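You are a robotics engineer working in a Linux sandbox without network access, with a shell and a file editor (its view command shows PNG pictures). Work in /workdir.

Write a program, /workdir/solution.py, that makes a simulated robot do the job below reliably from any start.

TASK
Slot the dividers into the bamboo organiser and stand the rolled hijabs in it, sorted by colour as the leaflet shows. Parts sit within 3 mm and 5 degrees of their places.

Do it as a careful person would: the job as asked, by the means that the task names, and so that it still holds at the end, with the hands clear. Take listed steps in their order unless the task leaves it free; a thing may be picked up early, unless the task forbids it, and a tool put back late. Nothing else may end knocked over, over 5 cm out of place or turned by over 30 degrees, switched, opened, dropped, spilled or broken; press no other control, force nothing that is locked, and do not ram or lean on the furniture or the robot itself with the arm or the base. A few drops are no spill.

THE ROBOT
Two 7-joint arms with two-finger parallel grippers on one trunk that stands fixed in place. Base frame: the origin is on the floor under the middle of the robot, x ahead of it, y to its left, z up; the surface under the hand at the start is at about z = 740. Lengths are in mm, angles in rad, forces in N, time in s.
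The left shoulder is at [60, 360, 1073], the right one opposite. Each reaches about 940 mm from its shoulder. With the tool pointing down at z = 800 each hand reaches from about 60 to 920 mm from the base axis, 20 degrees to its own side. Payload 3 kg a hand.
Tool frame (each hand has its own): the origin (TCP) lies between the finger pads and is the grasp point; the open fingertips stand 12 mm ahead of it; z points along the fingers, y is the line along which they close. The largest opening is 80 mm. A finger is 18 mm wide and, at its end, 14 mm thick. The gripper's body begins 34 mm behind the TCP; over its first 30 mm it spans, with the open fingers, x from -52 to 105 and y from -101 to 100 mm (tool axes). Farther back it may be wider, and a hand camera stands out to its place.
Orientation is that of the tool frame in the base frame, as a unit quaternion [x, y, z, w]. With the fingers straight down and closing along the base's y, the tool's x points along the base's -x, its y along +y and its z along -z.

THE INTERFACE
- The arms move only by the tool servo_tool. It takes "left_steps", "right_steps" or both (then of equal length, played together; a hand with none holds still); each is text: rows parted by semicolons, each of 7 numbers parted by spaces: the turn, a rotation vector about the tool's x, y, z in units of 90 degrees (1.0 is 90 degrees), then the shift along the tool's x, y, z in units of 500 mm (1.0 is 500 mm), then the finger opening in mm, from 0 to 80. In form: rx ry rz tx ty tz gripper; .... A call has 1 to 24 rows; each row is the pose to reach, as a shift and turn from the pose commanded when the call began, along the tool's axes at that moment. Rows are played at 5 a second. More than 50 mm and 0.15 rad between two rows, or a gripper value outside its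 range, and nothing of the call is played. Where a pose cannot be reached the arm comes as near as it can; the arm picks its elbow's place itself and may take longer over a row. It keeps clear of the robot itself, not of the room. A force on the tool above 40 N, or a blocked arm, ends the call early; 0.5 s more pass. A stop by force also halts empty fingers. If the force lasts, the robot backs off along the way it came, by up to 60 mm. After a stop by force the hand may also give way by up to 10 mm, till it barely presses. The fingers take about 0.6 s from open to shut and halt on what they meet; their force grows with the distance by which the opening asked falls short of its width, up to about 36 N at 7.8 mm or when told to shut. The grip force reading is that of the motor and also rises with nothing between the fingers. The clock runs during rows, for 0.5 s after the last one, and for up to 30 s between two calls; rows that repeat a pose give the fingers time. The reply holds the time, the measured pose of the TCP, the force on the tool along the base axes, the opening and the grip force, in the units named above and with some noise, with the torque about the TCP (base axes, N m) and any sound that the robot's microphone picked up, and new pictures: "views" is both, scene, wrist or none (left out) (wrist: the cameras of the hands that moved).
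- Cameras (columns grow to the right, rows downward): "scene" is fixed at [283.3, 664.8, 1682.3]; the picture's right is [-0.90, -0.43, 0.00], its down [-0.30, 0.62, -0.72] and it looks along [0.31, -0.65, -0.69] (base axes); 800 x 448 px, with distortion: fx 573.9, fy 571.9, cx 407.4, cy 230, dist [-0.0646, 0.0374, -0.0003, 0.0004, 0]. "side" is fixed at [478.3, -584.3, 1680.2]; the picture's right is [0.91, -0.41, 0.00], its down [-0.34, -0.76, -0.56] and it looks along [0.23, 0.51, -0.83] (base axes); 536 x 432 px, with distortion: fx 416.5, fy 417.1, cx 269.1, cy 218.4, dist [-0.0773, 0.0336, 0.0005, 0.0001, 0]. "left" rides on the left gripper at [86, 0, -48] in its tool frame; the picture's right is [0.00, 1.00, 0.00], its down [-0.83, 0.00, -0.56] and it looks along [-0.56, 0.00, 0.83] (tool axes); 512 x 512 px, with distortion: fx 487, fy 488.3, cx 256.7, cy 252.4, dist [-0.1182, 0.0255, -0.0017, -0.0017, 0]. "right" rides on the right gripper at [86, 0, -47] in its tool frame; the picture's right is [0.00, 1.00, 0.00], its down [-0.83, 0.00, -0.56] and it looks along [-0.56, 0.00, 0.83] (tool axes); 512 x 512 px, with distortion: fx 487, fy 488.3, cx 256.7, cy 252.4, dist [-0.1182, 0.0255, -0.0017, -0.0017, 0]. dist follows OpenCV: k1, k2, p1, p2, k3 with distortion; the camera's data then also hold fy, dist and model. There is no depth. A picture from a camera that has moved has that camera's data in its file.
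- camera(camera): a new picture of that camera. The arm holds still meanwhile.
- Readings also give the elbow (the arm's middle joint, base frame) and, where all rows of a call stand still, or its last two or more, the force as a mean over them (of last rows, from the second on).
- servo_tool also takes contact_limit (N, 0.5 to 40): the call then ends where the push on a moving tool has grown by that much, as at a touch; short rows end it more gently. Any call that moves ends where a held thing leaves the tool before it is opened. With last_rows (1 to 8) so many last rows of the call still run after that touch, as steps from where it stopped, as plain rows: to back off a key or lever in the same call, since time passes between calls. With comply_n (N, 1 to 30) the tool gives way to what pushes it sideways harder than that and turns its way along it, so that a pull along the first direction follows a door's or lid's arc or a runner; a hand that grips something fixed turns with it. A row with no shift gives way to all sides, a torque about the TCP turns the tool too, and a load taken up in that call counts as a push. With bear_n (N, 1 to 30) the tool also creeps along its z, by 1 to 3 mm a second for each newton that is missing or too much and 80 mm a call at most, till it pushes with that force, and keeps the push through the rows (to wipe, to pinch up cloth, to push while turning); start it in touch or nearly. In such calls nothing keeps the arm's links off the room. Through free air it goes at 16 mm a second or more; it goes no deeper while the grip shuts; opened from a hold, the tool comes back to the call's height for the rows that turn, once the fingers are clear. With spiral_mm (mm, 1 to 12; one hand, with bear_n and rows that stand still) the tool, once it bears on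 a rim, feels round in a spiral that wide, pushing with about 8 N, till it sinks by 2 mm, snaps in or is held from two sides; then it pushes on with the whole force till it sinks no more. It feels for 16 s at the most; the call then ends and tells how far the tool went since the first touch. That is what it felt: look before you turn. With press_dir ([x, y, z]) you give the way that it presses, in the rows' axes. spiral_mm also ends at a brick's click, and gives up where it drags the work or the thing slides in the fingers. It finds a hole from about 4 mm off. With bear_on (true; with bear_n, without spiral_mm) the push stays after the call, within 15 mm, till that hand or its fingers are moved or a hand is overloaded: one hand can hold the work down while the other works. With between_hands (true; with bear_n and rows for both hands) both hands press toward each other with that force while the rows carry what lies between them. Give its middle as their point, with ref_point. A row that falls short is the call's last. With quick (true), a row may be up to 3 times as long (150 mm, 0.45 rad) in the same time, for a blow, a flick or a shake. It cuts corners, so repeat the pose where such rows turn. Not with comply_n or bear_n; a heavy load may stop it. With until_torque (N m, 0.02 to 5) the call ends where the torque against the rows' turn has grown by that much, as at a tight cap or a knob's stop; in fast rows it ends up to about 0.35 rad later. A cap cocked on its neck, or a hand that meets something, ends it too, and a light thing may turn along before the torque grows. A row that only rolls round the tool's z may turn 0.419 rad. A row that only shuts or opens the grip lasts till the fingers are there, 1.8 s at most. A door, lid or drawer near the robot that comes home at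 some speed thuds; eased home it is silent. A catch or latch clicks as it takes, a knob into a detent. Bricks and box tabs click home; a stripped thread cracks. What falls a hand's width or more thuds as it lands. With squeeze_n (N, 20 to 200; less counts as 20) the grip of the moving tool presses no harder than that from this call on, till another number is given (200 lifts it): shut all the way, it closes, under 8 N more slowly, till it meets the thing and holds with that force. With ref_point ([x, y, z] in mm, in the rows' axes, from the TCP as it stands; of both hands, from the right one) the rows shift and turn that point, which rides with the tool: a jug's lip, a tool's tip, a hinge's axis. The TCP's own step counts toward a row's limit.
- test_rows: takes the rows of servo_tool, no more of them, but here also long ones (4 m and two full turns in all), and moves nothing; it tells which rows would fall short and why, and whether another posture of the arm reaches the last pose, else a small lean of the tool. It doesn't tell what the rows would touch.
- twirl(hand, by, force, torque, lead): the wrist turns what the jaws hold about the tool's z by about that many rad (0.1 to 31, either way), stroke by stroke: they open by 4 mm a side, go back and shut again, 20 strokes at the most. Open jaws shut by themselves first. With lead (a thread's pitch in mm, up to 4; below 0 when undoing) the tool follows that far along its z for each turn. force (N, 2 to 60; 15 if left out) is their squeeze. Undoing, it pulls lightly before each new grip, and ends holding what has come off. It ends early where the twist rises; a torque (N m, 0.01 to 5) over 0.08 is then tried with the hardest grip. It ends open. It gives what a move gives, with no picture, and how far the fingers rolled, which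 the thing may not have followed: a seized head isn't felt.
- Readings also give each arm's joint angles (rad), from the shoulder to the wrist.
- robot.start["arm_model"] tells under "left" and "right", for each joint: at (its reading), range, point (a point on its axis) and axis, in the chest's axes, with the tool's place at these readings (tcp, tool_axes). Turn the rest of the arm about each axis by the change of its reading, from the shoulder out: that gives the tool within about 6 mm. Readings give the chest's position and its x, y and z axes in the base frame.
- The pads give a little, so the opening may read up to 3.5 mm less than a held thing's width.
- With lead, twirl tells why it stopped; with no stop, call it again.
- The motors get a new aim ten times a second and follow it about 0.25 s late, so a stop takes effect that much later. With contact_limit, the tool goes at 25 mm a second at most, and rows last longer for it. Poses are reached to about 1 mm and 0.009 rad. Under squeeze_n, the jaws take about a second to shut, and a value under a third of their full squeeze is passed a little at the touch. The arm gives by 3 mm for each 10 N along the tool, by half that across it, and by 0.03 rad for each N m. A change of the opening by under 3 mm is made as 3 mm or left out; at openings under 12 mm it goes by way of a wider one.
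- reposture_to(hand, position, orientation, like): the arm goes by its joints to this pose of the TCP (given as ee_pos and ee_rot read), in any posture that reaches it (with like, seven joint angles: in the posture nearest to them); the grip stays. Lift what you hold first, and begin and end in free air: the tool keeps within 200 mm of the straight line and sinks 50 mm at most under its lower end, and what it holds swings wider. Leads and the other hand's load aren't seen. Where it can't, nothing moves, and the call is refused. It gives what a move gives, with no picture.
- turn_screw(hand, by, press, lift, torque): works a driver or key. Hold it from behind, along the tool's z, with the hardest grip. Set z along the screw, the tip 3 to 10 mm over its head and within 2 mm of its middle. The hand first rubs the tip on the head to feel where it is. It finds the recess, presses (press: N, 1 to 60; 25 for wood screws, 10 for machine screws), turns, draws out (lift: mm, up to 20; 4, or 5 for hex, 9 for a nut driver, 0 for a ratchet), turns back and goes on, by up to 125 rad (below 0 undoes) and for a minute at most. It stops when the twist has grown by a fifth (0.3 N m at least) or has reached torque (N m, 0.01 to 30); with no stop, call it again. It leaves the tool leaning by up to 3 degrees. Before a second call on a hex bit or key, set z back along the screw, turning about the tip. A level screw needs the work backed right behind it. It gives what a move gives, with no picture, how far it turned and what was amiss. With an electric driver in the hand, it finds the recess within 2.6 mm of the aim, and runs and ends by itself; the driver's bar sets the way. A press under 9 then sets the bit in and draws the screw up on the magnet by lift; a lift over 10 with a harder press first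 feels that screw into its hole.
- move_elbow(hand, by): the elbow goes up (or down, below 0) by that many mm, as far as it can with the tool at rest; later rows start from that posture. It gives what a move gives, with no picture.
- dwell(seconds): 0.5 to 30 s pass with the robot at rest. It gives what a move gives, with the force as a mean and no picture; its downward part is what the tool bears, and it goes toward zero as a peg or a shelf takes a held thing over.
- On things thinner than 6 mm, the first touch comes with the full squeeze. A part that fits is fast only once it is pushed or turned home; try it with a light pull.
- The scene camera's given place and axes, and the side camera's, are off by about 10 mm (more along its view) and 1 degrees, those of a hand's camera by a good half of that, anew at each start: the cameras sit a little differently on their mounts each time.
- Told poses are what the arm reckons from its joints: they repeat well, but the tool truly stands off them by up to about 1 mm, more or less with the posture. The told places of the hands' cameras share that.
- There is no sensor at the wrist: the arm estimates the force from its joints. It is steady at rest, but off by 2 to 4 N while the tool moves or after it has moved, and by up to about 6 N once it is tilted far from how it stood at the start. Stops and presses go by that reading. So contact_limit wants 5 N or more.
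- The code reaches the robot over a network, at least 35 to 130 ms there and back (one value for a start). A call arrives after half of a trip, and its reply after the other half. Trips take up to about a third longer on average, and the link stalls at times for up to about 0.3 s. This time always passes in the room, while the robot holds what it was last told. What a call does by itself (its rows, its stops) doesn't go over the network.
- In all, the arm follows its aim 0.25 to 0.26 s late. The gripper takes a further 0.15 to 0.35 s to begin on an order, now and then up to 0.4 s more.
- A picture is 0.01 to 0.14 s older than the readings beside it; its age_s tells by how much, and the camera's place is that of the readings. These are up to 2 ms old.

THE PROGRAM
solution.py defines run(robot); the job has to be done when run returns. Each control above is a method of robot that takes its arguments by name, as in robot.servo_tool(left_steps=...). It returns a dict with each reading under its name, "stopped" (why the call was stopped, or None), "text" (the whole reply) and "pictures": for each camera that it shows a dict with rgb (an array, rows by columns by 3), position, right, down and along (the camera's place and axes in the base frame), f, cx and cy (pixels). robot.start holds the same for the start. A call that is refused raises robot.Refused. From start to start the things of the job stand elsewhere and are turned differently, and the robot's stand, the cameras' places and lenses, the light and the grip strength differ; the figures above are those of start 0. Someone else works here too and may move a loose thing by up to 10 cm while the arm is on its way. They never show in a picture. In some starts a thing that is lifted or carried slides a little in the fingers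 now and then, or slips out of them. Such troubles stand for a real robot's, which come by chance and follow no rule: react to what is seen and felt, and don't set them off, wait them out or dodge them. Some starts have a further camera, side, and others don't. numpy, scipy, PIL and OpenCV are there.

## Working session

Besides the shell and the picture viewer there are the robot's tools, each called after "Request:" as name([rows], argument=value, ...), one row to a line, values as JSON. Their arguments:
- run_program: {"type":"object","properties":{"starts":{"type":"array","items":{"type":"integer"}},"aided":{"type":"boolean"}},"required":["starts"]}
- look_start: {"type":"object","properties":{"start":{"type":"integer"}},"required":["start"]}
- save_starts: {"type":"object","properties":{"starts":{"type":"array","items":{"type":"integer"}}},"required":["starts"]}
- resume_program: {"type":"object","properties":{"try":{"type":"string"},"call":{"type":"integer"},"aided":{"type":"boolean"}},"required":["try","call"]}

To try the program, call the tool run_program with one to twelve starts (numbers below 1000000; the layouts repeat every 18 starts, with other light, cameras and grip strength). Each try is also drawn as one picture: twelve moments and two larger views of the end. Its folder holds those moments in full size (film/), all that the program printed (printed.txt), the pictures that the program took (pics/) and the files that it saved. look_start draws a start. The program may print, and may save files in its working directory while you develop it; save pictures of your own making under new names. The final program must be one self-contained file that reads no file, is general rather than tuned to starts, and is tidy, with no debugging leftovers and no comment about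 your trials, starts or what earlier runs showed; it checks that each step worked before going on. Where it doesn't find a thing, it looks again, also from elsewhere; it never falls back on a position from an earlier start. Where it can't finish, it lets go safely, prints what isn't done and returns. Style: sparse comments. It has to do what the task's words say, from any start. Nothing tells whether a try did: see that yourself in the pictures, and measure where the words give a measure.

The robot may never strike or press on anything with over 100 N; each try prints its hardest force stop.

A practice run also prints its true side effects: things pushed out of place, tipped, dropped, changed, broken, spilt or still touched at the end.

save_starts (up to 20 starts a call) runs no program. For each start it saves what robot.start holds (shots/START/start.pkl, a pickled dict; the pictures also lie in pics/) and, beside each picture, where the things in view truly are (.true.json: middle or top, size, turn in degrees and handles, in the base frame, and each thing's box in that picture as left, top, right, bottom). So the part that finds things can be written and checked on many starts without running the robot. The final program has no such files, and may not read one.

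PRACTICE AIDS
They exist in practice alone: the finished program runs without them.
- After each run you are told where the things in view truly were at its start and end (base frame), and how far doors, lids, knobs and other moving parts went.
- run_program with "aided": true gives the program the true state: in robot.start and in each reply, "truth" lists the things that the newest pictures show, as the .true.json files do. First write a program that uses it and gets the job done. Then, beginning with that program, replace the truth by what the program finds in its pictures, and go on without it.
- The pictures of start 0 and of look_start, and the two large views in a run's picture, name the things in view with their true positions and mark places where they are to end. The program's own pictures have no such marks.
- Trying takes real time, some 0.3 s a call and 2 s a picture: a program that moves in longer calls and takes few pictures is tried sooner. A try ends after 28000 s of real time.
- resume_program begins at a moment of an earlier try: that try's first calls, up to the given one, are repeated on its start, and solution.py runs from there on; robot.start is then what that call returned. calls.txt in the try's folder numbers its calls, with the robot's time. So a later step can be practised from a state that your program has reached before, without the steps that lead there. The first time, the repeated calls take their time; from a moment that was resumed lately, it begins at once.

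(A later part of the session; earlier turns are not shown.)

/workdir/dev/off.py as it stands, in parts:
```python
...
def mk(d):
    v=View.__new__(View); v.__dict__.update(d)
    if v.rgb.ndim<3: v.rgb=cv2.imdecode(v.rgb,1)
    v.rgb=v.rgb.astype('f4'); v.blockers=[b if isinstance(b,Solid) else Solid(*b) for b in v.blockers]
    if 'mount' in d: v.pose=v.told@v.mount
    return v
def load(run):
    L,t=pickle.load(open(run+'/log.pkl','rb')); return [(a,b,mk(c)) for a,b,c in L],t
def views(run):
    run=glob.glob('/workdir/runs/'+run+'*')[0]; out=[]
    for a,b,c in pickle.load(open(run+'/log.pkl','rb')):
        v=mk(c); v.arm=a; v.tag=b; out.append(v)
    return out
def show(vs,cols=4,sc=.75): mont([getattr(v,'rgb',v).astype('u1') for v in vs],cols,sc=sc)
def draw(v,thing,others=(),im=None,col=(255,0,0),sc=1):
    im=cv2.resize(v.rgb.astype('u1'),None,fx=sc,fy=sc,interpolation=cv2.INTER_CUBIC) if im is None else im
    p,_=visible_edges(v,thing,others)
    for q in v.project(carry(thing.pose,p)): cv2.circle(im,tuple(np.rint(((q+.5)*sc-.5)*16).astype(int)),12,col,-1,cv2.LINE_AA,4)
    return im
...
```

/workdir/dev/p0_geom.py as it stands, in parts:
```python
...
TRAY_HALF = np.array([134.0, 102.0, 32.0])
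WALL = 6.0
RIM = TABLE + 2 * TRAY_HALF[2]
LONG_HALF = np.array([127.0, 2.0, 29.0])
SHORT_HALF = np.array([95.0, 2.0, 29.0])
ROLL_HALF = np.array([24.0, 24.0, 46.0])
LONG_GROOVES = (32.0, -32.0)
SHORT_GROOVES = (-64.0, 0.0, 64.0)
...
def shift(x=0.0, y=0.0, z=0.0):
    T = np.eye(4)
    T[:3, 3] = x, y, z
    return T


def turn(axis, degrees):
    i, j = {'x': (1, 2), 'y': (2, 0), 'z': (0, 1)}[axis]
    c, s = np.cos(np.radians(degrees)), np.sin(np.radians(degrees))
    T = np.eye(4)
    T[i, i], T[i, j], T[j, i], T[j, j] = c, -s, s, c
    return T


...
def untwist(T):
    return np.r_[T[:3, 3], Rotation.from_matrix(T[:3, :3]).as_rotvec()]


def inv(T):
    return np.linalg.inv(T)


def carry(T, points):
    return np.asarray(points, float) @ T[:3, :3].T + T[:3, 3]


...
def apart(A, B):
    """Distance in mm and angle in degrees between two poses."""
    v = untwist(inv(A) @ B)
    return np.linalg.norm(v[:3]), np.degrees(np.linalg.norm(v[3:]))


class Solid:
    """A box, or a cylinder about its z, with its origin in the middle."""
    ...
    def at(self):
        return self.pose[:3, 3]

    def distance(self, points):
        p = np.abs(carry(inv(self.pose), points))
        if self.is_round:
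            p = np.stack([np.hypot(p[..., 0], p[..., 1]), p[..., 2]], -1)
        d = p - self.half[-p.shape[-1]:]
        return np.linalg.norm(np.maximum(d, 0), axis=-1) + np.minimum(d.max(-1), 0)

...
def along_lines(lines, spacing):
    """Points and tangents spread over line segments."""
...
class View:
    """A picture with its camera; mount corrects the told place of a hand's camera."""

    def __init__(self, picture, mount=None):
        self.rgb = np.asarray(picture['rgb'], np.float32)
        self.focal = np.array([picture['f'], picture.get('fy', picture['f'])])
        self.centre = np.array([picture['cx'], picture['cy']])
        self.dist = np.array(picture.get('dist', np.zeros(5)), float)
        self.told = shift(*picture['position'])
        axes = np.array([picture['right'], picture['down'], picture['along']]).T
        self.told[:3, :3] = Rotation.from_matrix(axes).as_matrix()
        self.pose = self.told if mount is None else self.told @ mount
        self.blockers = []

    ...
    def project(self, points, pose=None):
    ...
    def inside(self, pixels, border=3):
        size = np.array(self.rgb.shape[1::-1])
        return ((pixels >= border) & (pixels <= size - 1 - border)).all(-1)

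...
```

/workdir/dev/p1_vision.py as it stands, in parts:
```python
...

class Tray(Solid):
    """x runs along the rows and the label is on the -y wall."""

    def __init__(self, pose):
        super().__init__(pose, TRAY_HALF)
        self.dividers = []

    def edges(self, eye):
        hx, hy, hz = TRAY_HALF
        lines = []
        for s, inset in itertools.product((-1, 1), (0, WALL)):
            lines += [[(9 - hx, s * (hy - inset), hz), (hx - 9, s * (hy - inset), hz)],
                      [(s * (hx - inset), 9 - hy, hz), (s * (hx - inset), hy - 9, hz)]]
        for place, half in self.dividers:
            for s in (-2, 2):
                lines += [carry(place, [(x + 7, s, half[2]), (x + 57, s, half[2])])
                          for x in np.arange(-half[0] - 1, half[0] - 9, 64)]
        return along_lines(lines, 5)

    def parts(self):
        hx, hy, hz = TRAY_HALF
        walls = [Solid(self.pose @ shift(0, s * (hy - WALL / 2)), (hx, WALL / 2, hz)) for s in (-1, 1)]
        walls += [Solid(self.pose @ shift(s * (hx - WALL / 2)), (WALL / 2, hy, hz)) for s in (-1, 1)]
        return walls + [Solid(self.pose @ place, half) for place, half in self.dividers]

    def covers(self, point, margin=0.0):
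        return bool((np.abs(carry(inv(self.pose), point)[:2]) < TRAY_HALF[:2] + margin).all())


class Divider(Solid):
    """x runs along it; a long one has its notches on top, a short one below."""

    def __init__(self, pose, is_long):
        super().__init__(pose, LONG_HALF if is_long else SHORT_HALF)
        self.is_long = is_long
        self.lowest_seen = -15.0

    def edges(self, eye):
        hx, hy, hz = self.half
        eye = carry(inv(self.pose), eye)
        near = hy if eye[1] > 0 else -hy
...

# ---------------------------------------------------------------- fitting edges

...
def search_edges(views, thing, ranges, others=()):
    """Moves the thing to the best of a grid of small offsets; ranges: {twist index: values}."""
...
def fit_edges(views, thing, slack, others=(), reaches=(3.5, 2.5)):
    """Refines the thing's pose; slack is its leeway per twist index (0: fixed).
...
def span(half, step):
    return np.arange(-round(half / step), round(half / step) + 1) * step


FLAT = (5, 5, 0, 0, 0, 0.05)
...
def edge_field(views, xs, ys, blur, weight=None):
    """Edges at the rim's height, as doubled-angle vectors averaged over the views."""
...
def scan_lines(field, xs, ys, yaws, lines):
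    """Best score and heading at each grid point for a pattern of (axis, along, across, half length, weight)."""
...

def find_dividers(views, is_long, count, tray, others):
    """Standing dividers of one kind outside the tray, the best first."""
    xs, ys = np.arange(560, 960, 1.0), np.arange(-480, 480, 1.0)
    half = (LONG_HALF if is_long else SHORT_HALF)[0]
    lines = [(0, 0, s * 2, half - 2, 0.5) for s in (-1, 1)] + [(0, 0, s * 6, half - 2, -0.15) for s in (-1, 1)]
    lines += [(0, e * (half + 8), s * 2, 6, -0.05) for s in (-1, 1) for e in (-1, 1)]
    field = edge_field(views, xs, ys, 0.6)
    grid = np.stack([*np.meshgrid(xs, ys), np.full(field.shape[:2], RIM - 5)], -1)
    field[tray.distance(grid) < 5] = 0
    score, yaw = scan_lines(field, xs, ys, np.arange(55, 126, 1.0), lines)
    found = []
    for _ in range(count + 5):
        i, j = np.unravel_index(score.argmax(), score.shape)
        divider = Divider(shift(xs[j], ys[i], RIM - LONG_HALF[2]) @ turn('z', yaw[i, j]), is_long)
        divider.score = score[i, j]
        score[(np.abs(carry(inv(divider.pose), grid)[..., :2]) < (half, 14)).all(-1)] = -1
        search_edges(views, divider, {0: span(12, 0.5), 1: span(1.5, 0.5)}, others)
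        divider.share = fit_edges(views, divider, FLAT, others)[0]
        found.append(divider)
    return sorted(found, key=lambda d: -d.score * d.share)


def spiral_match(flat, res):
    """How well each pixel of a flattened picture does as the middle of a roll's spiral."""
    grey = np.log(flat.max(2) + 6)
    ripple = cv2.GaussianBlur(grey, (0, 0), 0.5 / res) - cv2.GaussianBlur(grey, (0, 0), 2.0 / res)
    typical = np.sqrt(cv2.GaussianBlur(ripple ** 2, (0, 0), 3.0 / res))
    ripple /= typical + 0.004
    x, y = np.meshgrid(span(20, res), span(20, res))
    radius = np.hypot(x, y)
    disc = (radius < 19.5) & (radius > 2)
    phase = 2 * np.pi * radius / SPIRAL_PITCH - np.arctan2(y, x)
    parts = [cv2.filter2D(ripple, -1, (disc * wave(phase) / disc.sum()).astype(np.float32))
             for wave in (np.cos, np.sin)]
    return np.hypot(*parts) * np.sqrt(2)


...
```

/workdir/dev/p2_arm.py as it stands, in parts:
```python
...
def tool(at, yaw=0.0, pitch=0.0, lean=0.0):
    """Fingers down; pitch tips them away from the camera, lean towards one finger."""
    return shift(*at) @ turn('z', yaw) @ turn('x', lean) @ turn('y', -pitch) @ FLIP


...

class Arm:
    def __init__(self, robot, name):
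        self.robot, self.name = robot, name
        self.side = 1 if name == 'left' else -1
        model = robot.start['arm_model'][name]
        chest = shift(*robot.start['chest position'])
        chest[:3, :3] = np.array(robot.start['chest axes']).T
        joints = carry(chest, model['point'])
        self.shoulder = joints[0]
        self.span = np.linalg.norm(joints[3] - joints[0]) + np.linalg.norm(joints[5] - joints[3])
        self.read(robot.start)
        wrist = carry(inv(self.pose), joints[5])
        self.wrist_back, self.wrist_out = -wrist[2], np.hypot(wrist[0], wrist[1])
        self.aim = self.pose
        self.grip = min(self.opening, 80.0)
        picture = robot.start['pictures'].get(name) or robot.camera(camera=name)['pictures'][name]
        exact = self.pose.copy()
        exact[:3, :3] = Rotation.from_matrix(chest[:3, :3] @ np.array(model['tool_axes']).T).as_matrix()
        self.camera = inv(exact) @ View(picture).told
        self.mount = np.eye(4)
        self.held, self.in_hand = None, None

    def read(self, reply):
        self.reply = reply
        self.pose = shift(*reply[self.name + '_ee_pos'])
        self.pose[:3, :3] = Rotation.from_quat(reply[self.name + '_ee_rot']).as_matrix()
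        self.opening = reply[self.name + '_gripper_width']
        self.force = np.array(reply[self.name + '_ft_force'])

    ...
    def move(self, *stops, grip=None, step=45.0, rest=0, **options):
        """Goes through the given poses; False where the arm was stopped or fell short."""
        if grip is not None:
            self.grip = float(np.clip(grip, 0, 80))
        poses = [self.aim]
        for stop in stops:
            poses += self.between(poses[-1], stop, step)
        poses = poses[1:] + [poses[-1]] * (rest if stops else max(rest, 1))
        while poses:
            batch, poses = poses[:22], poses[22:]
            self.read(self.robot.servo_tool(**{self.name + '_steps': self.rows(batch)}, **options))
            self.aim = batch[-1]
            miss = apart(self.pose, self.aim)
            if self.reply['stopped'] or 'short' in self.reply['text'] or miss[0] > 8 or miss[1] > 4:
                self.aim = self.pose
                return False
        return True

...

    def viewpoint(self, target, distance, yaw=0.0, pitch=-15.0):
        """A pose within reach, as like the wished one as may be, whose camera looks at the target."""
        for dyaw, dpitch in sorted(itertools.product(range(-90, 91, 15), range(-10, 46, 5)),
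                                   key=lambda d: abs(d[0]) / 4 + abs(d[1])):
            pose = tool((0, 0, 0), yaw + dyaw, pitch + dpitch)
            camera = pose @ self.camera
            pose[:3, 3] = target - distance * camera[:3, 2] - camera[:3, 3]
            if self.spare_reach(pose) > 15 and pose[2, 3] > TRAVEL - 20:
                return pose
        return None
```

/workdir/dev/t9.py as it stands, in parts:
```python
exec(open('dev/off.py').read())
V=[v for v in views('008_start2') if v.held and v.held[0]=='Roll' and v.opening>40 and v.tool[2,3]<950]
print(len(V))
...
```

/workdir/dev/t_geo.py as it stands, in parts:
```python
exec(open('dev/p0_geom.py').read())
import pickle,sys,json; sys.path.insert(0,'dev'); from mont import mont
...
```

View /workdir/pics/a.png

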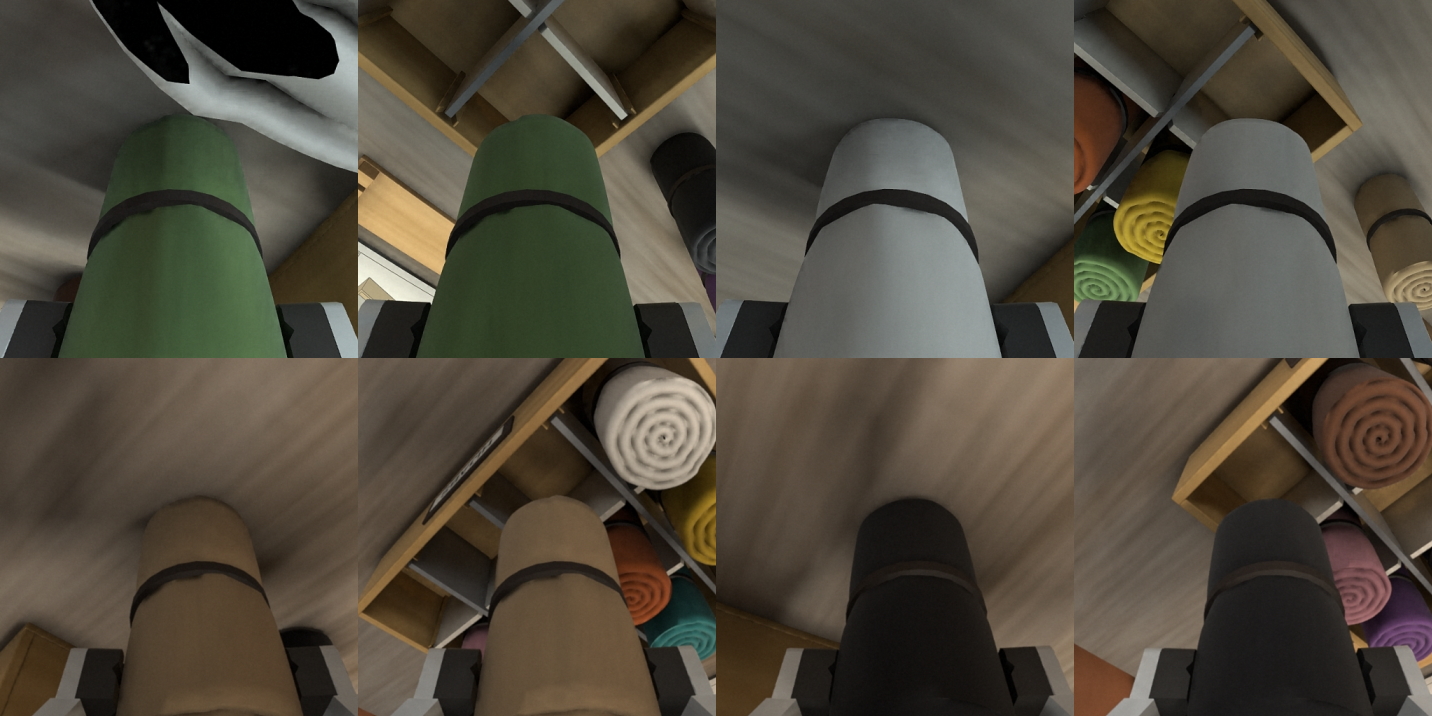

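```bash
cd /workdir; cat > dev/t10.py <<'E'
exec(open('dev/off.py').read())
for run in sorted(glob.glob('runs/'+sys.argv[1]+'*')):
  C=pickle.load(open(run+'/calls.pkl','rb')); s=''
  for (n,tm,arm,kind,ih,pos,rot,op,stopped,truth,snd) in C:
    if kind!='Divider' or not 862<pos[2]<872 or op<1: continue
    T=shift(*pos); T[:3,:3]=Rotation.from_quat(rot).as_matrix(); exp=T@ih
    t=min([t for t in truth if 'divider' in t['name']],key=lambda t:np.linalg.norm(exp[:3,3]-t['centre']))
    tt=[t for t in truth if 'organ' in t['name']][0]; TT=shift(*tt['centre'])@turn('z',tt['yaw'])@shift(0,1,0)
    p=carry(inv(TT),t['centre'])
    g=np.array([0,32*np.sign(p[1]),0]) if 'long' in t['name'] else np.array([64*round(p[0]/64),0,0])
    e=((p-g)*[1,1,0])@TT[:3,:3].T@T[:3,:3]
    s+=' | %s %.1f %.1f t%d'%(arm[0],e[0],e[1],t['tilt'])
  print(run[9:],s)
E
python3 dev/t10.py 009; grep -A3 "plan" runs/009_start13/dbg.txt | grep -v look | tail -12 | cut -c1-100; tail -12 runs/009_start13/dbg.txt | cut -c1-200
```

```text
start0 
start1 
start12  | l -0.1 -1.0 t0 | l 0.1 -1.0 t0
start13  | l 0.0 -1.0 t0 | l 0.0 -2.0 t0 | r 1.0 1.0 t0 | r 2.0 1.0 t0 | r 3.0 -0.0 t0
start15  | l 1.6 -0.0 t0 | l 1.4 -1.0 t0 | r 1.1 1.0 t0 | r 1.0 0.0 t0 | r 0.9 -0.0 t0
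start4  | l 0.0 0.0 t0 | l 0.0 0.0 t0 | r 1.0 -0.0 t0 | r 2.0 0.0 t0 | r 3.0 1.0 t0
start5  | l 1.0 -1.0 t0 | l 0.6 -2.0 t2 | r -0.1 1.0 t0 | r -0.0 1.0 t0 | r 0.1 2.0 t0
start6  | l -0.0 1.0 t0 | l -0.0 2.0 t0 | r 1.0 -1.0 t0 | r 2.0 -2.0 t0
--
plan 6.4 left 16.0 -6 [801.  120.6 775. ]
   tray 0.99 428 [-0.4  0.5  0.1]
--
plan 4.0 right 0.0 0 [ 741.7 -157.9  775. ]
   tray 1.0 508 [-2.   1.  -0.9]
--
plan 3.4 right 0.0 0 [ 776.1 -158.5  775. ]
   tray 0.99 568 [ 0.2  0.4 -0. ]
--
plan 8.2 right 0.0 -12 [ 811.4 -158.9  775. ]
   tray 1.0 628 [ 0.4  1.3 -0. ]
   tray 1.0 628 [ 0.4  1.3 -0. ]
  #46 look right call 138 view
   face (np.float64(1.0), 114)
  #47 look right call 140 slot
   hover (np.float64(0.8970588235294118), 68) [-0.   0.6  0.1]
   grip 3.1
  #48 look right call 145 slot
  #49 look right call 149 slot
   tray 0.95 215 [-0.9  0.2  0. ]
  !! call 151 right slot stopped: stopped in row 8 (right hand): the force on the tool changed by as much as was asked; the commanded pose now lies on the row's line, as far along as the tool got [585
   in False [-0.5 -0.4 -0.4] [ -1.1   0.1 -52.5]
Not done: not in
```

```bash
cd /workdir; python3 - <<'E'
s=open('dev/p0_geom.py').read()
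s=s.replace("WALL = 6.0\n","WALL, FLOOR = 6.0, 5.0\n")
s=s.replace('''    def __init__(self, picture, mount=None):''','''    def __init__(self, picture):''').replace('''    """A picture with its camera; mount corrects the told place of a hand's camera."""''','''    """A picture with its camera's place, as told and as corrected."""''')
s=s.replace("        self.pose = self.told if mount is None else self.told @ mount\n","        self.pose = self.told\n")
open('dev/p0_geom.py','w').write(s)

s=open('dev/p1_vision.py').read()
a=s.index("class Tray"); b=s.index("# ---------------------------------------------------------------- fitting edges")
s=s[:a]+'''class Tray(Solid):
    """x runs along the rows and the label is on the -y wall."""

    def __init__(self, pose, dividers=()):
        super().__init__(pose, TRAY_HALF)
        self.dividers = list(dividers)

    def edges(self, eye):
        hx, hy, hz = TRAY_HALF
        lines = []
        for s, inset in itertools.product((-1, 1), (0, WALL)):
            lines += [[(9 - hx, s * (hy - inset), hz), (hx - 9, s * (hy - inset), hz)],
                      [(s * (hx - inset), 9 - hy, hz), (s * (hx - inset), hy - 9, hz)]]
        for place, half in self.dividers:
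            for s in (-2, 2):
                lines += [carry(place, [(x + 7, s, half[2]), (x + 57, s, half[2])])
                          for x in np.arange(-half[0] - 1, half[0] - 9, 64)]
        return along_lines(lines, 5)

    def parts(self):
        hx, hy, hz = TRAY_HALF
        boxes = [(shift(0, s * (hy - WALL / 2)), (hx, WALL / 2, hz)) for s in (-1, 1)]
        boxes += [(shift(s * (hx - WALL / 2)), (WALL / 2, hy, hz)) for s in (-1, 1)]
        boxes += [(shift(z=FLOOR / 2 - hz), (hx, hy, FLOOR / 2))]
        return [Solid(self.pose @ place, half) for place, half in boxes + self.dividers]

    def covers(self, point, margin=0.0):
        return bool((np.abs(carry(inv(self.pose), point)[:2]) < TRAY_HALF[:2] + margin).all())


class Divider(Solid):
    """x runs along it; a long one has its notches on top, a short one below."""

    def __init__(self, pose, is_long):
        super().__init__(pose, LONG_HALF if is_long else SHORT_HALF)
        self.is_long = is_long
        self.notches = sorted(SHORT_GROOVES if is_long else LONG_GROOVES)
        self.notched_edge = 1 if is_long else -1

    def edges(self, eye):
        hx, hy, hz = self.half
        eye = carry(inv(self.pose), eye)
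        near = hy if eye[1] > 0 else -hy
        lines = []
        for edge, y in itertools.product((-1, 1), (-hy, hy)):
            cuts = [-hx - 2, *(self.notches if edge == self.notched_edge else ()), hx + 2]
            if edge * eye[2] > hz or (y == near and abs(eye[1]) > 15):
                lines += [[(a + 6, y, edge * hz), (b - 6, y, edge * hz)] for a, b in zip(cuts, cuts[1:])]
        points, tangents = along_lines(lines or [[(-hx, near, 0), (hx, near, 0)]], 5)
        if abs(eye[1]) > 25:
            lines = [[(x, near, 5 - hz), (x, near, hz - 3)] for x in (-hx, hx)]
            lines += [[(n + x, near, self.notched_edge), (n + x, near, self.notched_edge * (hz - 5))]
                      for n in self.notches for x in (-2.5, 2.5)]
            more = along_lines(lines, 3)
        else:
            ends = [-hx, hx] + [n + x for n in self.notches for x in (-4.7, 4.7) if self.is_long]
            more = along_lines([[(x, -0.9, hz), (x, 0.9, hz)] for x in ends], 0.3)
        return np.vstack([points, more[0]]), np.vstack([tangents, more[1]])


class Roll(Solid):
    def __init__(self, pose):
        super().__init__(pose, ROLL_HALF, True)
        self.shades, self.colour, self.seen_in = [], None, 0

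    @property
    def top(self):
        return carry(self.pose, (0, 0, ROLL_HALF[2]))

    @property
    def stands(self):
        return self.pose[2, 2] > 0.97

    def edges(self, eye):
        """Its outline and the two edges of its band."""
        eye = carry(inv(self.pose), eye)
        facing = np.arctan2(eye[1], eye[0])
        half_seen = np.arccos(24 / max(np.hypot(*eye[:2]), 25))
        rims = [(23.3 * np.cos(a), 23.3 * np.sin(a)) for a in (facing - half_seen, facing + half_seen)]
        parts = [along_lines([[(*rim, 6 * s), (*rim, 42 * s)] for rim in rims for s in (-1, 1)], 3)]
        for radius, z in ((22.8, -45.5), (24.3, -2.3), (24.3, 2.3), (22.8, 45.5)):
            reach = np.pi if abs(z) > 40 and eye[2] / z > 1 else 0.85 * half_seen
            a = facing + span(reach, 0.13)
            parts.append((np.c_[radius * np.cos(a), radius * np.sin(a), z + 0 * a], np.c_[-np.sin(a), np.cos(a), 0 * a]))
        return tuple(np.vstack(part) for part in zip(*parts))


'''+s[b:]
a=s.index("def find_dividers"); b=s.index("def spiral_match")
s=s[:a]+'''def find_racked(views, is_long, taken, others):
    """Dividers of one kind that stand across the table, clear of the taken places."""
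    xs, ys = np.arange(560, 1000, 1.0), np.arange(-480, 480, 1.0)
    half = (LONG_HALF if is_long else SHORT_HALF)[0]
    lines = [(0, 0, s * 2, half - 2, 0.5) for s in (-1, 1)] + [(0, 0, s * 6, half - 2, -0.15) for s in (-1, 1)]
    lines += [(0, e * (half + 8), s * 2, 6, -0.05) for s in (-1, 1) for e in (-1, 1)]
    field = edge_field(views, xs, ys, 0.6)
    grid = np.stack([*np.meshgrid(xs, ys), np.full(field.shape[:2], RIM - 5)], -1)
    for solid in taken:
        field[solid.distance(grid) < 12] = 0
    score, yaw = scan_lines(field, xs, ys, np.arange(55, 126, 1.0), lines)
    candidates, found = [], []
    for _ in range(8):
        i, j = np.unravel_index(score.argmax(), score.shape)
        candidates.append(Divider(shift(xs[j], ys[i], RIM - LONG_HALF[2]) @ turn('z', yaw[i, j]), is_long))
        score[(np.abs(carry(inv(candidates[-1].pose), grid)[..., :2]) < (half, 14)).all(-1)] = -1
    for divider in sorted(candidates, key=lambda d: d.at[0]):
        search_edges(views, divider, {0: span(12, 0.5), 1: span(1.5, 0.5)}, others + found)
        share, visible = fit_edges(views, divider, FLAT, others + found)
        ends = carry(divider.pose, [(x, 0, LONG_HALF[2]) for x in (-half, half)])
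        whole = np.any([view.inside(view.project(ends)) for view in views], 0).all()
        divider.dbg = share, visible, whole
        if share > 0.75 and visible > 80 and whole and all(d.distance(divider.at) > 20 for d in found):
            found.append(divider)
    DBG[:] = candidates
    return found


DBG = []


'''+s[b:]
open('dev/p1_vision.py','w').write(s)

s=open('dev/p2_arm.py').read()
s=s.replace('''class Arm:
''','''def finger_solids(pose, opening):
    return [Solid(pose @ shift(0, s * (opening / 2 + out), z), half)
            for s in (-1, 1) for out, z, half in ((8, 3, (10, 8, 10)), (14, -20, (13, 13, 15)))]


def hand_solids(pose, opening):
    return finger_solids(pose, opening) + [
        Solid(pose @ shift(z=-66), (26, 102, 33)), Solid(pose @ shift(-35, 0, -70), (18, 23, 32)),
        Solid(pose @ shift(72, 0, -72), (42, 18, 32)), Solid(pose @ shift(z=-190), (58, 58, 92), True)]


class Trouble(Exception):
    """A step didn't work out; it may be tried again."""


class Arm:
''')
s=s.replace("        self.side = 1 if name == 'left' else -1\n","        self.side = 1 if name == 'left' else -1\n        self.base, self.mount = np.eye(4), np.eye(4)\n        self.held = self.in_hand = self.held_width = None\n")
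s=s.replace("""        self.mount = np.eye(4)
        self.held, self.in_hand = None, None
""","")
s=s.replace("        self.pose = shift(*reply[self.name + '_ee_pos'])\n","        self.pose = self.base @ shift(*reply[self.name + '_ee_pos'])\n")
a=s.index("            self.aim = batch[-1]"); b=s.index("    def viewpoint")
s=s[:a]+'''            miss = apart(self.pose, batch[-1])
            stopped = self.reply['stopped'] or ''
            arrived = not stopped and 'short by' not in self.reply['text'] and miss[0] < 8 and miss[1] < 4
            self.aim = batch[-1] if arrived else self.pose
            if self.held and ('left the tool' in stopped or self.opening < self.held_width - 2.5):
                self.held.pose = self.pose @ self.in_hand
                lost, self.held = self.held, None
                raise Dropped(lost)
            if not arrived:
                return False
        return True

    def take(self, thing):
        self.held, self.in_hand, self.held_width = thing, inv(self.pose) @ thing.pose, self.opening

    def release(self, opening):
        self.held.pose = self.pose @ self.in_hand
        self.held = None
        self.move(grip=opening)

    def look(self):
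        view = View(self.robot.camera(camera=self.name)['pictures'][self.name])
        view.pose = self.base @ view.told @ self.mount
        view.tool = self.base @ view.told @ inv(self.camera)
        view.blockers = finger_solids(view.tool, self.opening)
        if self.held:
            self.held.pose = view.tool @ self.in_hand
        return view

'''+s[b:]
s=s.replace('''class Arm:
''','''class Dropped(Trouble):
    def __init__(self, thing):
        super().__init__('it slipped out of the fingers')
        self.thing = thing


class Arm:
''')
open('dev/p2_arm.py','w').write(s)
E
cat > dev/t11.py <<'E'
exec(open('dev/off.py').read())
for run in sorted(glob.glob('runs/009*')):
    V=[mk(c) for a,b,c in pickle.load(open(run+'/log.pkl','rb'))]
    tray=Tray(V[16].tray[0]); rolls=[Roll(p) for p,c in V[16].rolls]
    T=[t for t in V[13].truth+V[5].truth if 'divider' in t['name']]
    taken=[tray]
    for is_long,v in ((True,V[5]),(False,V[13])):
        F=find_racked([v],is_long,taken,rolls+tray.parts()); taken+=F; s=''
        for d in sorted(DBG,key=lambda d:-d.dbg[0])[:5]:
            t=min(T,key=lambda t:np.linalg.norm(d.at-t['centre']))
            s+=' | %s%.2f %d %d e%.0f'%('*' if d in F else ' ',*d.dbg,np.linalg.norm(d.at-t['centre']))
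        print(run[9:],s)
V=[v for v in views('008_start2') if v.held and v.held[0]=='Roll' and v.opening>40 and v.tool[2,3]<950]
ims=[]
for k,v in enumerate(V):
    v.blockers=v.blockers[:4]
    r=Roll(v.tool@v.held[2]); p0=r.pose
    if k in (1,15,17,21): ims.append(draw(v,r))
    search_edges([v],r,{0:span(3,.5),1:span(1,.5),2:span(3,1)})
    print(k,fit_edges([v],r,(2,1,2,.01,.05,0),reaches=(8,5)),untwist(inv(p0)@r.pose)*[1,1,1,57,57,57])
show(ims,4,.75)
E
python3 dev/t11.py
```

```text
start0  | *0.96 203 1 e2 | *0.93 150 1 e2 |  0.65 133 0 e131 |  0.59 107 0 e130 |  0.43 51 0 e120
start0  | *0.97 120 1 e1 | *0.91 162 1 e1 | *0.90 162 1 e1 |  0.61 162 1 e113 |  0.57 162 1 e145
start1  | *0.92 203 1 e1 | *0.92 152 1 e1 |  0.66 29 0 e118 |  0.46 114 0 e37 |  0.43 115 1 e16
start1  | *0.94 162 1 e2 | *0.91 160 1 e2 | *0.84 108 1 e6 |  0.67 162 1 e119 |  0.55 162 1 e126
start12  |  0.92 189 0 e1 |  0.77 93 0 e128 |  0.77 181 0 e6 |  0.45 196 0 e15 |  0.43 172 0 e128
start12  | *0.78 162 1 e1 |  0.62 162 1 e3 |  0.49 98 1 e8 |  0.49 117 0 e102 |  0.48 145 1 e15
start13  | *0.95 152 1 e1 | *0.92 203 1 e2 |  0.67 105 0 e129 |  0.58 130 0 e127 |  0.51 55 0 e125
start13  | *0.96 120 1 e1 | *0.94 162 1 e2 | *0.94 162 1 e2 |  0.64 162 1 e109 |  0.54 162 1 e184
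start15  | *0.97 150 1 e1 | *0.96 203 1 e1 |  0.61 132 0 e125 |  0.53 195 1 e201 |  0.49 147 0 e128
start15  | *0.96 132 1 e1 | *0.94 162 1 e1 | *0.82 102 1 e4 |  0.70 162 1 e119 |  0.44 99 1 e53
start4  | *0.96 203 1 e2 | *0.95 150 1 e2 |  0.49 61 0 e63 |  0.46 120 1 e16 |  0.45 161 0 e236
start4  | *0.78 162 1 e1 |  0.69 106 1 e6 |  0.52 162 1 e113 |  0.47 162 1 e1 |  0.37 162 1 e34
start5  | *0.98 203 1 e3 | *0.97 203 1 e3 |  0.73 119 0 e128 |  0.71 136 0 e124 |  0.67 122 1 e35
start5  | *0.93 157 1 e2 | *0.93 162 1 e2 |  0.67 120 1 e42 |  0.54 162 1 e119 |  0.35 162 1 e60
start6  | *0.95 203 1 e1 | *0.93 150 1 e1 |  0.76 17 0 e97 |  0.56 161 0 e130 |  0.49 134 0 e128
start6  | *0.97 118 1 e1 | *0.92 162 1 e2 | *0.91 132 1 e1 |  0.59 162 1 e116 |  0.53 162 1 e123
0 (np.float64(0.6666666666666666), 84) [-0.79  0.77  2.61  0.38  1.33  0.  ]
1 (np.float64(0.7142857142857143), 84) [-0.68  0.76  2.35  0.47  1.56  0.  ]
2 (np.float64(0.6666666666666666), 84) [-1.83  0.08  4.35 -0.29  0.42  0.  ]
3 (np.float64(0.6904761904761905), 84) [-1.78  0.1   4.26 -0.37  0.65  0.  ]
4 (np.float64(0.5882352941176471), 85) [-0.48  0.37  1.99 -0.26  0.49 -0.  ]
5 (np.float64(0.6), 85) [-0.38  0.41  1.87 -0.16  0.52  0.  ]
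6 (np.float64(0.7176470588235294), 85) [ 0.47  0.52  0.33  0.75  1.38 -0.  ]
7 (np.float64(0.6629213483146067), 89) [0.5  0.42 0.32 0.65 1.94 0.  ]
8 (np.float64(0.7325581395348837), 86) [-1.13 -0.05  2.52 -0.66 -0.15 -0.  ]
9 (np.float64(0.7037037037037037), 81) [-1.1   0.03  2.44 -0.67 -0.26  0.  ]
10 (np.float64(0.6190476190476191), 84) [-0.64  0.83  1.98 -0.17  1.34 -0.  ]
11 (np.float64(0.5714285714285714), 84) [-0.57  0.78  1.72 -0.18  1.84 -0.  ]
12 (np.float64(0.6470588235294118), 85) [ 0.    0.46  1.86 -0.14  0.85  0.  ]
13 (np.float64(0.6470588235294118), 85) [-0.28  0.35  2.21  0.1   0.63 -0.  ]
14 (np.float64(0.6190476190476191), 84) [-0.76  0.45  2.85  0.    0.38  0.  ]
15 (np.float64(0.6309523809523809), 84) [-0.78  0.46  2.74  0.    0.3   0.  ]
16 (np.float64(0.6455696202531646), 79) [-1.2   0.19  1.4  -0.03  1.31 -0.  ]
17 (np.float64(0.6395348837209303), 86) [-1.59  0.17  2.07 -0.07  1.09 -0.  ]
18 (np.float64(0.6470588235294118), 85) [-1.7   0.51  2.48  0.22 -0.8   0.  ]
19 (np.float64(0.6235294117647059), 85) [-1.81  0.54  2.63  0.2  -0.81 -0.  ]
20 (np.float64(0.6395348837209303), 86) [-1.95 -0.42  2.54 -0.47 -0.2  -0.  ]
21 (np.float64(0.6395348837209303), 86) [-2.53 -0.55  3.49 -0.13 -0.58  0.  ]
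```

View /workdir/pics/a.png

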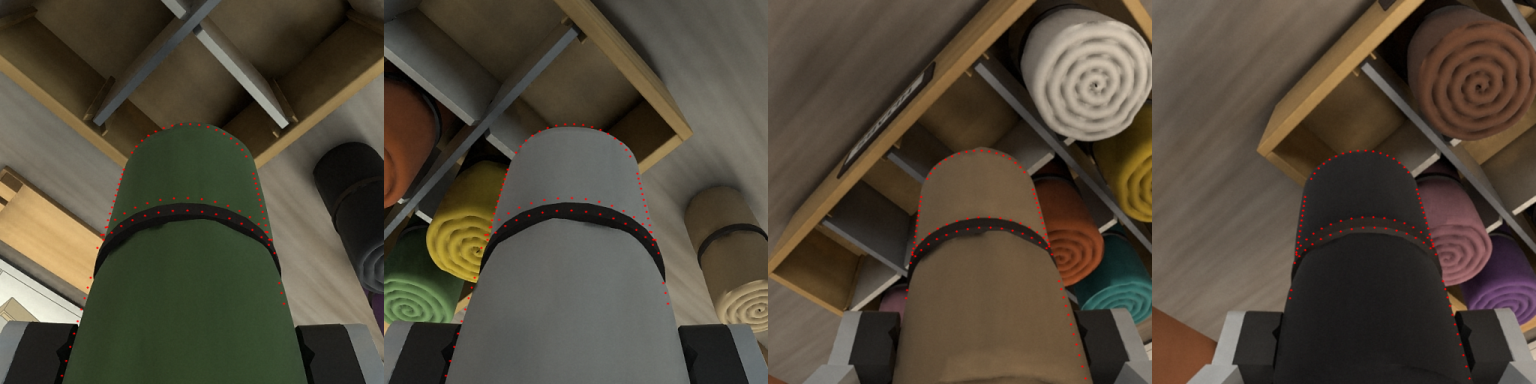

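```bash
cd /workdir; ls; ls dev runs | head -100; cat mk.sh; cat dev/p0_geom.py
```

```text
__pycache__
dev
lay.py
mk.sh
pics
runs
shots
solution.py
start0
dev:
cal.pkl
cal0.pkl
cam0.py
col.pkl
dbg.py
e1.py
e2.py
e3.py
e4.py
kin.py
leaf.py
lib0.py
mont.py
off.py
p0_geom.py
p1_vision.py
p2_arm.py
p3_scene.py
p4_job.py
t1.py
t10.py
t11.py
t2.py
t3.py
t4.py
t5.py
t6.py
t7.py
t8.py
t9.py
t_geo.py
t_tray.py
tops.pkl

runs:
002_start0
003_start0
004_start0
005_start14
006_start10
006_start11
006_start16
006_start17
006_start2
006_start3
006_start7
006_start8
006_start9
007_start0
008_start1
008_start14
008_start2
008_start4
009_start0
009_start1
009_start12
009_start13
009_start15
009_start4
009_start5
009_start6
cd /workdir/dev; cat p0_geom.py p1_vision.py p2_arm.py p3_scene.py p4_job.py $1 > ../solution.py; python3 -m py_compile ../solution.py && wc -l ../solution.py
"""Slots the dividers into the bamboo organiser and stands the rolled hijabs in it by colour."""
import itertools

import cv2
import numpy as np
from scipy import ndimage
from scipy.optimize import least_squares, linear_sum_assignment
from scipy.spatial.transform import Rotation

TABLE = 740.0
TRAY_HALF = np.array([134.0, 102.0, 32.0])
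WALL, FLOOR = 6.0, 5.0
RIM = TABLE + 2 * TRAY_HALF[2]
LONG_HALF = np.array([127.0, 2.0, 29.0])
SHORT_HALF = np.array([95.0, 2.0, 29.0])
ROLL_HALF = np.array([24.0, 24.0, 46.0])
LONG_GROOVES = (32.0, -32.0)
SHORT_GROOVES = (-64.0, 0.0, 64.0)
SPIRAL_PITCH = 5.8
TRAVEL = 950.0

# The leaflet's plan, from the back row to the row by the label, each from left to right.
PLAN = (('green', 'teal', 'blue', 'purple'),
        ('yellow', 'orange', 'red', 'pink'),
        ('white', 'tan', 'brown', 'black'))
COLOURS = {'green': (88, 110, 66), 'teal': (49, 99, 97), 'blue': (46, 59, 92), 'purple': (98, 67, 105),
           'yellow': (184, 149, 52), 'orange': (135, 70, 38), 'red': (122, 44, 48), 'pink': (155, 106, 112),
           'white': (182, 179, 172), 'tan': (167, 141, 107), 'brown': (85, 59, 44), 'black': (48, 47, 47)}


# ---------------------------------------------------------------- geometry

def shift(x=0.0, y=0.0, z=0.0):
    T = np.eye(4)
    T[:3, 3] = x, y, z
    return T


def turn(axis, degrees):
    i, j = {'x': (1, 2), 'y': (2, 0), 'z': (0, 1)}[axis]
    c, s = np.cos(np.radians(degrees)), np.sin(np.radians(degrees))
    T = np.eye(4)
    T[i, i], T[i, j], T[j, i], T[j, j] = c, -s, s, c
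    return T


def twist(v):
    T = shift(*v[:3])
    T[:3, :3] = cv2.Rodrigues(np.array(v[3:], float))[0]
    return T


def untwist(T):
    return np.r_[T[:3, 3], Rotation.from_matrix(T[:3, :3]).as_rotvec()]


def inv(T):
    return np.linalg.inv(T)


def carry(T, points):
    return np.asarray(points, float) @ T[:3, :3].T + T[:3, 3]


def unit(v):
    return v / np.maximum(np.linalg.norm(v, axis=-1, keepdims=True), 1e-9)


def heading(T):
    return np.degrees(np.arctan2(T[1, 0], T[0, 0]))


def wrap(degrees, period=360.0):
    return (degrees + period / 2) % period - period / 2


def raised(pose, by):
    return shift(z=by) @ pose


def at_height(pose, z):
    return raised(pose, z - pose[2, 3])


def apart(A, B):
    """Distance in mm and angle in degrees between two poses."""
    v = untwist(inv(A) @ B)
    return np.linalg.norm(v[:3]), np.degrees(np.linalg.norm(v[3:]))


class Solid:
    """A box, or a cylinder about its z, with its origin in the middle."""

    def __init__(self, pose, half, is_round=False):
        self.pose, self.half, self.is_round = pose, np.array(half, float), is_round

    @property
    def at(self):
        return self.pose[:3, 3]

    def distance(self, points):
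        p = np.abs(carry(inv(self.pose), points))
        if self.is_round:
            p = np.stack([np.hypot(p[..., 0], p[..., 1]), p[..., 2]], -1)
        d = p - self.half[-p.shape[-1]:]
        return np.linalg.norm(np.maximum(d, 0), axis=-1) + np.minimum(d.max(-1), 0)

    def hides(self, eye, points, grow=0.0):
        back = inv(self.pose)
        start = carry(back, eye)
        ray = carry(back, points) - start + 1e-9
        half = self.half + grow
        a, b = (-half - start) / ray, (half - start) / ray
        enter, leave = np.minimum(a, b), np.maximum(a, b)
        if self.is_round:
            square = (ray[:, :2] ** 2).sum(1)
            middle = -(ray[:, :2] @ start[:2]) / square
            gap = middle ** 2 - (start[:2] @ start[:2] - half[0] ** 2) / square
            root = np.where(gap > 0, np.sqrt(np.abs(gap)), -1.0)
            enter[:, 0], leave[:, 0] = middle - root, middle + root
        return np.maximum(enter.max(1), 0) < np.minimum(leave.min(1), 1)


def along_lines(lines, spacing):
    """Points and tangents spread over line segments."""
    points, tangents = [], []
    for a, b in np.asarray(lines, float):
        n = max(2, int(np.linalg.norm(b - a) / spacing))
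        points.append(a + (b - a) * ((np.arange(n) + 0.5) / n)[:, None])
        tangents.append(np.tile(unit(b - a), (n, 1)))
    return np.vstack(points), np.vstack(tangents)


# ---------------------------------------------------------------- pictures

class View:
    """A picture with its camera's place, as told and as corrected."""

    def __init__(self, picture):
        self.rgb = np.asarray(picture['rgb'], np.float32)
        self.focal = np.array([picture['f'], picture.get('fy', picture['f'])])
        self.centre = np.array([picture['cx'], picture['cy']])
        self.dist = np.array(picture.get('dist', np.zeros(5)), float)
        self.told = shift(*picture['position'])
        axes = np.array([picture['right'], picture['down'], picture['along']]).T
        self.told[:3, :3] = Rotation.from_matrix(axes).as_matrix()
        self.pose = self.told
        self.blockers = []

    @property
    def eye(self):
        return self.pose[:3, 3]

    def project(self, points, pose=None):
        pose = self.pose if pose is None else pose
        q = (np.asarray(points, float) - pose[:3, 3]) @ pose[:3, :3]
        depth = np.maximum(q[..., 2], 1e-3)
        x, y = np.clip(q[..., 0] / depth, -1.2, 1.2), np.clip(q[..., 1] / depth, -1.2, 1.2)
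        k1, k2, p1, p2, k3 = self.dist
        r = x * x + y * y
        bent = [x * k + 2 * p1 * x * y + p2 * (r + 2 * x * x),
                y * k + 2 * p2 * x * y + p1 * (r + 2 * y * y)]
        return np.stack(bent, -1) * self.focal + self.centre

    def rays(self, pixels):
        K = np.array([[self.focal[0], 0, self.centre[0]], [0, self.focal[1], self.centre[1]], [0, 0, 1]])
        flat = cv2.undistortPoints(np.array(pixels, float).reshape(-1, 1, 2), K, self.dist).reshape(-1, 2)
        return unit(np.c_[flat, np.ones(len(flat))] @ self.pose[:3, :3].T)

    def on_level(self, pixels, z):
        rays = self.rays(pixels)
        return self.eye + rays * (z - self.eye[2]) / np.minimum(rays[:, 2:], -0.2)

    def inside(self, pixels, border=3):
        size = np.array(self.rgb.shape[1::-1])
        return ((pixels >= border) & (pixels <= size - 1 - border)).all(-1)

    def sees(self, points, others=(), border=6):
        points = np.atleast_2d(points)
        seen = self.inside(self.project(points), border)
        for solid in [*self.blockers, *others]:
            seen &= ~solid.hides(self.eye, points, 1.5)
        return seen

    def sample(self, pixels, image=None):
        image = self.rgb if image is None else image
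        flat = np.asarray(pixels, np.float32).reshape(len(pixels), -1, 2)
        values = cv2.remap(image, flat[..., 0], flat[..., 1], cv2.INTER_LINEAR, borderMode=cv2.BORDER_REPLICATE)
        return values.reshape(np.shape(pixels)[:-1] + image.shape[2:])

    def flatten(self, plane, xs, ys):
        """The picture redrawn on a plane's grid (rows follow ys), and where it has data."""
        x, y = np.meshgrid(xs, ys)
        points = carry(plane, np.stack([x, y, 0 * x], -1))
        pixels = self.project(points)
        valid = self.inside(pixels)
        for solid in self.blockers:
            valid[valid] = ~solid.hides(self.eye, points[valid], 1.5)
        return self.sample(pixels), valid

    def normals(self, points, tangents):
        pixels = self.project(points)
        along = unit(self.project(points + 0.2 * tangents) - pixels)
        return pixels, np.stack([-along[:, 1], along[:, 0]], -1)

    def edge_profiles(self, pixels, normals, reach):
        """Edge strength at half-pixel steps across each of the given edge points."""
        steps = np.arange(-reach - 2.5, reach + 2.6, 0.5)
        sideways = np.stack([normals[:, 1], -normals[:, 0]], -1)
        grid = (pixels[:, None, None] + steps[:, None, None] * normals[:, None, None]
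                + np.arange(-2, 3)[:, None] * sideways[:, None, None])
        colour = self.sample(grid).mean(2)
        slope = ndimage.gaussian_filter1d(colour, 1.3, axis=1, order=1)
        level = ndimage.gaussian_filter1d(colour.mean(2), 4, axis=1)
        return steps[5:-5], (np.linalg.norm(slope, axis=2) * 100 / (level + 40))[:, 5:-5]

    def find_edges(self, points, tangents, reach):
        """For each model point: the edge's pixel, its normal, and whether one was found."""
        pixels, normals = self.normals(points, tangents)
        steps, strength = self.edge_profiles(pixels, normals, reach)
        inner = strength[:, 1:-1]
        peaks = (inner >= strength[:, :-2]) & (inner > strength[:, 2:]) & (inner > 1.2)
        merit = np.where(peaks, np.sqrt(inner) * np.exp(-(steps[1:-1] / reach) ** 2), 0)
        rows, best = np.arange(len(points)), merit.argmax(1) + 1
        a, b, c = (strength[rows, best + k] for k in (-1, 0, 1))
        offset = steps[best] + 0.25 * np.clip((a - c) / np.minimum(a - 2 * b + c, -1e-6), -1, 1)
        return pixels + offset[:, None] * normals, normals, merit.max(1) > 0
```

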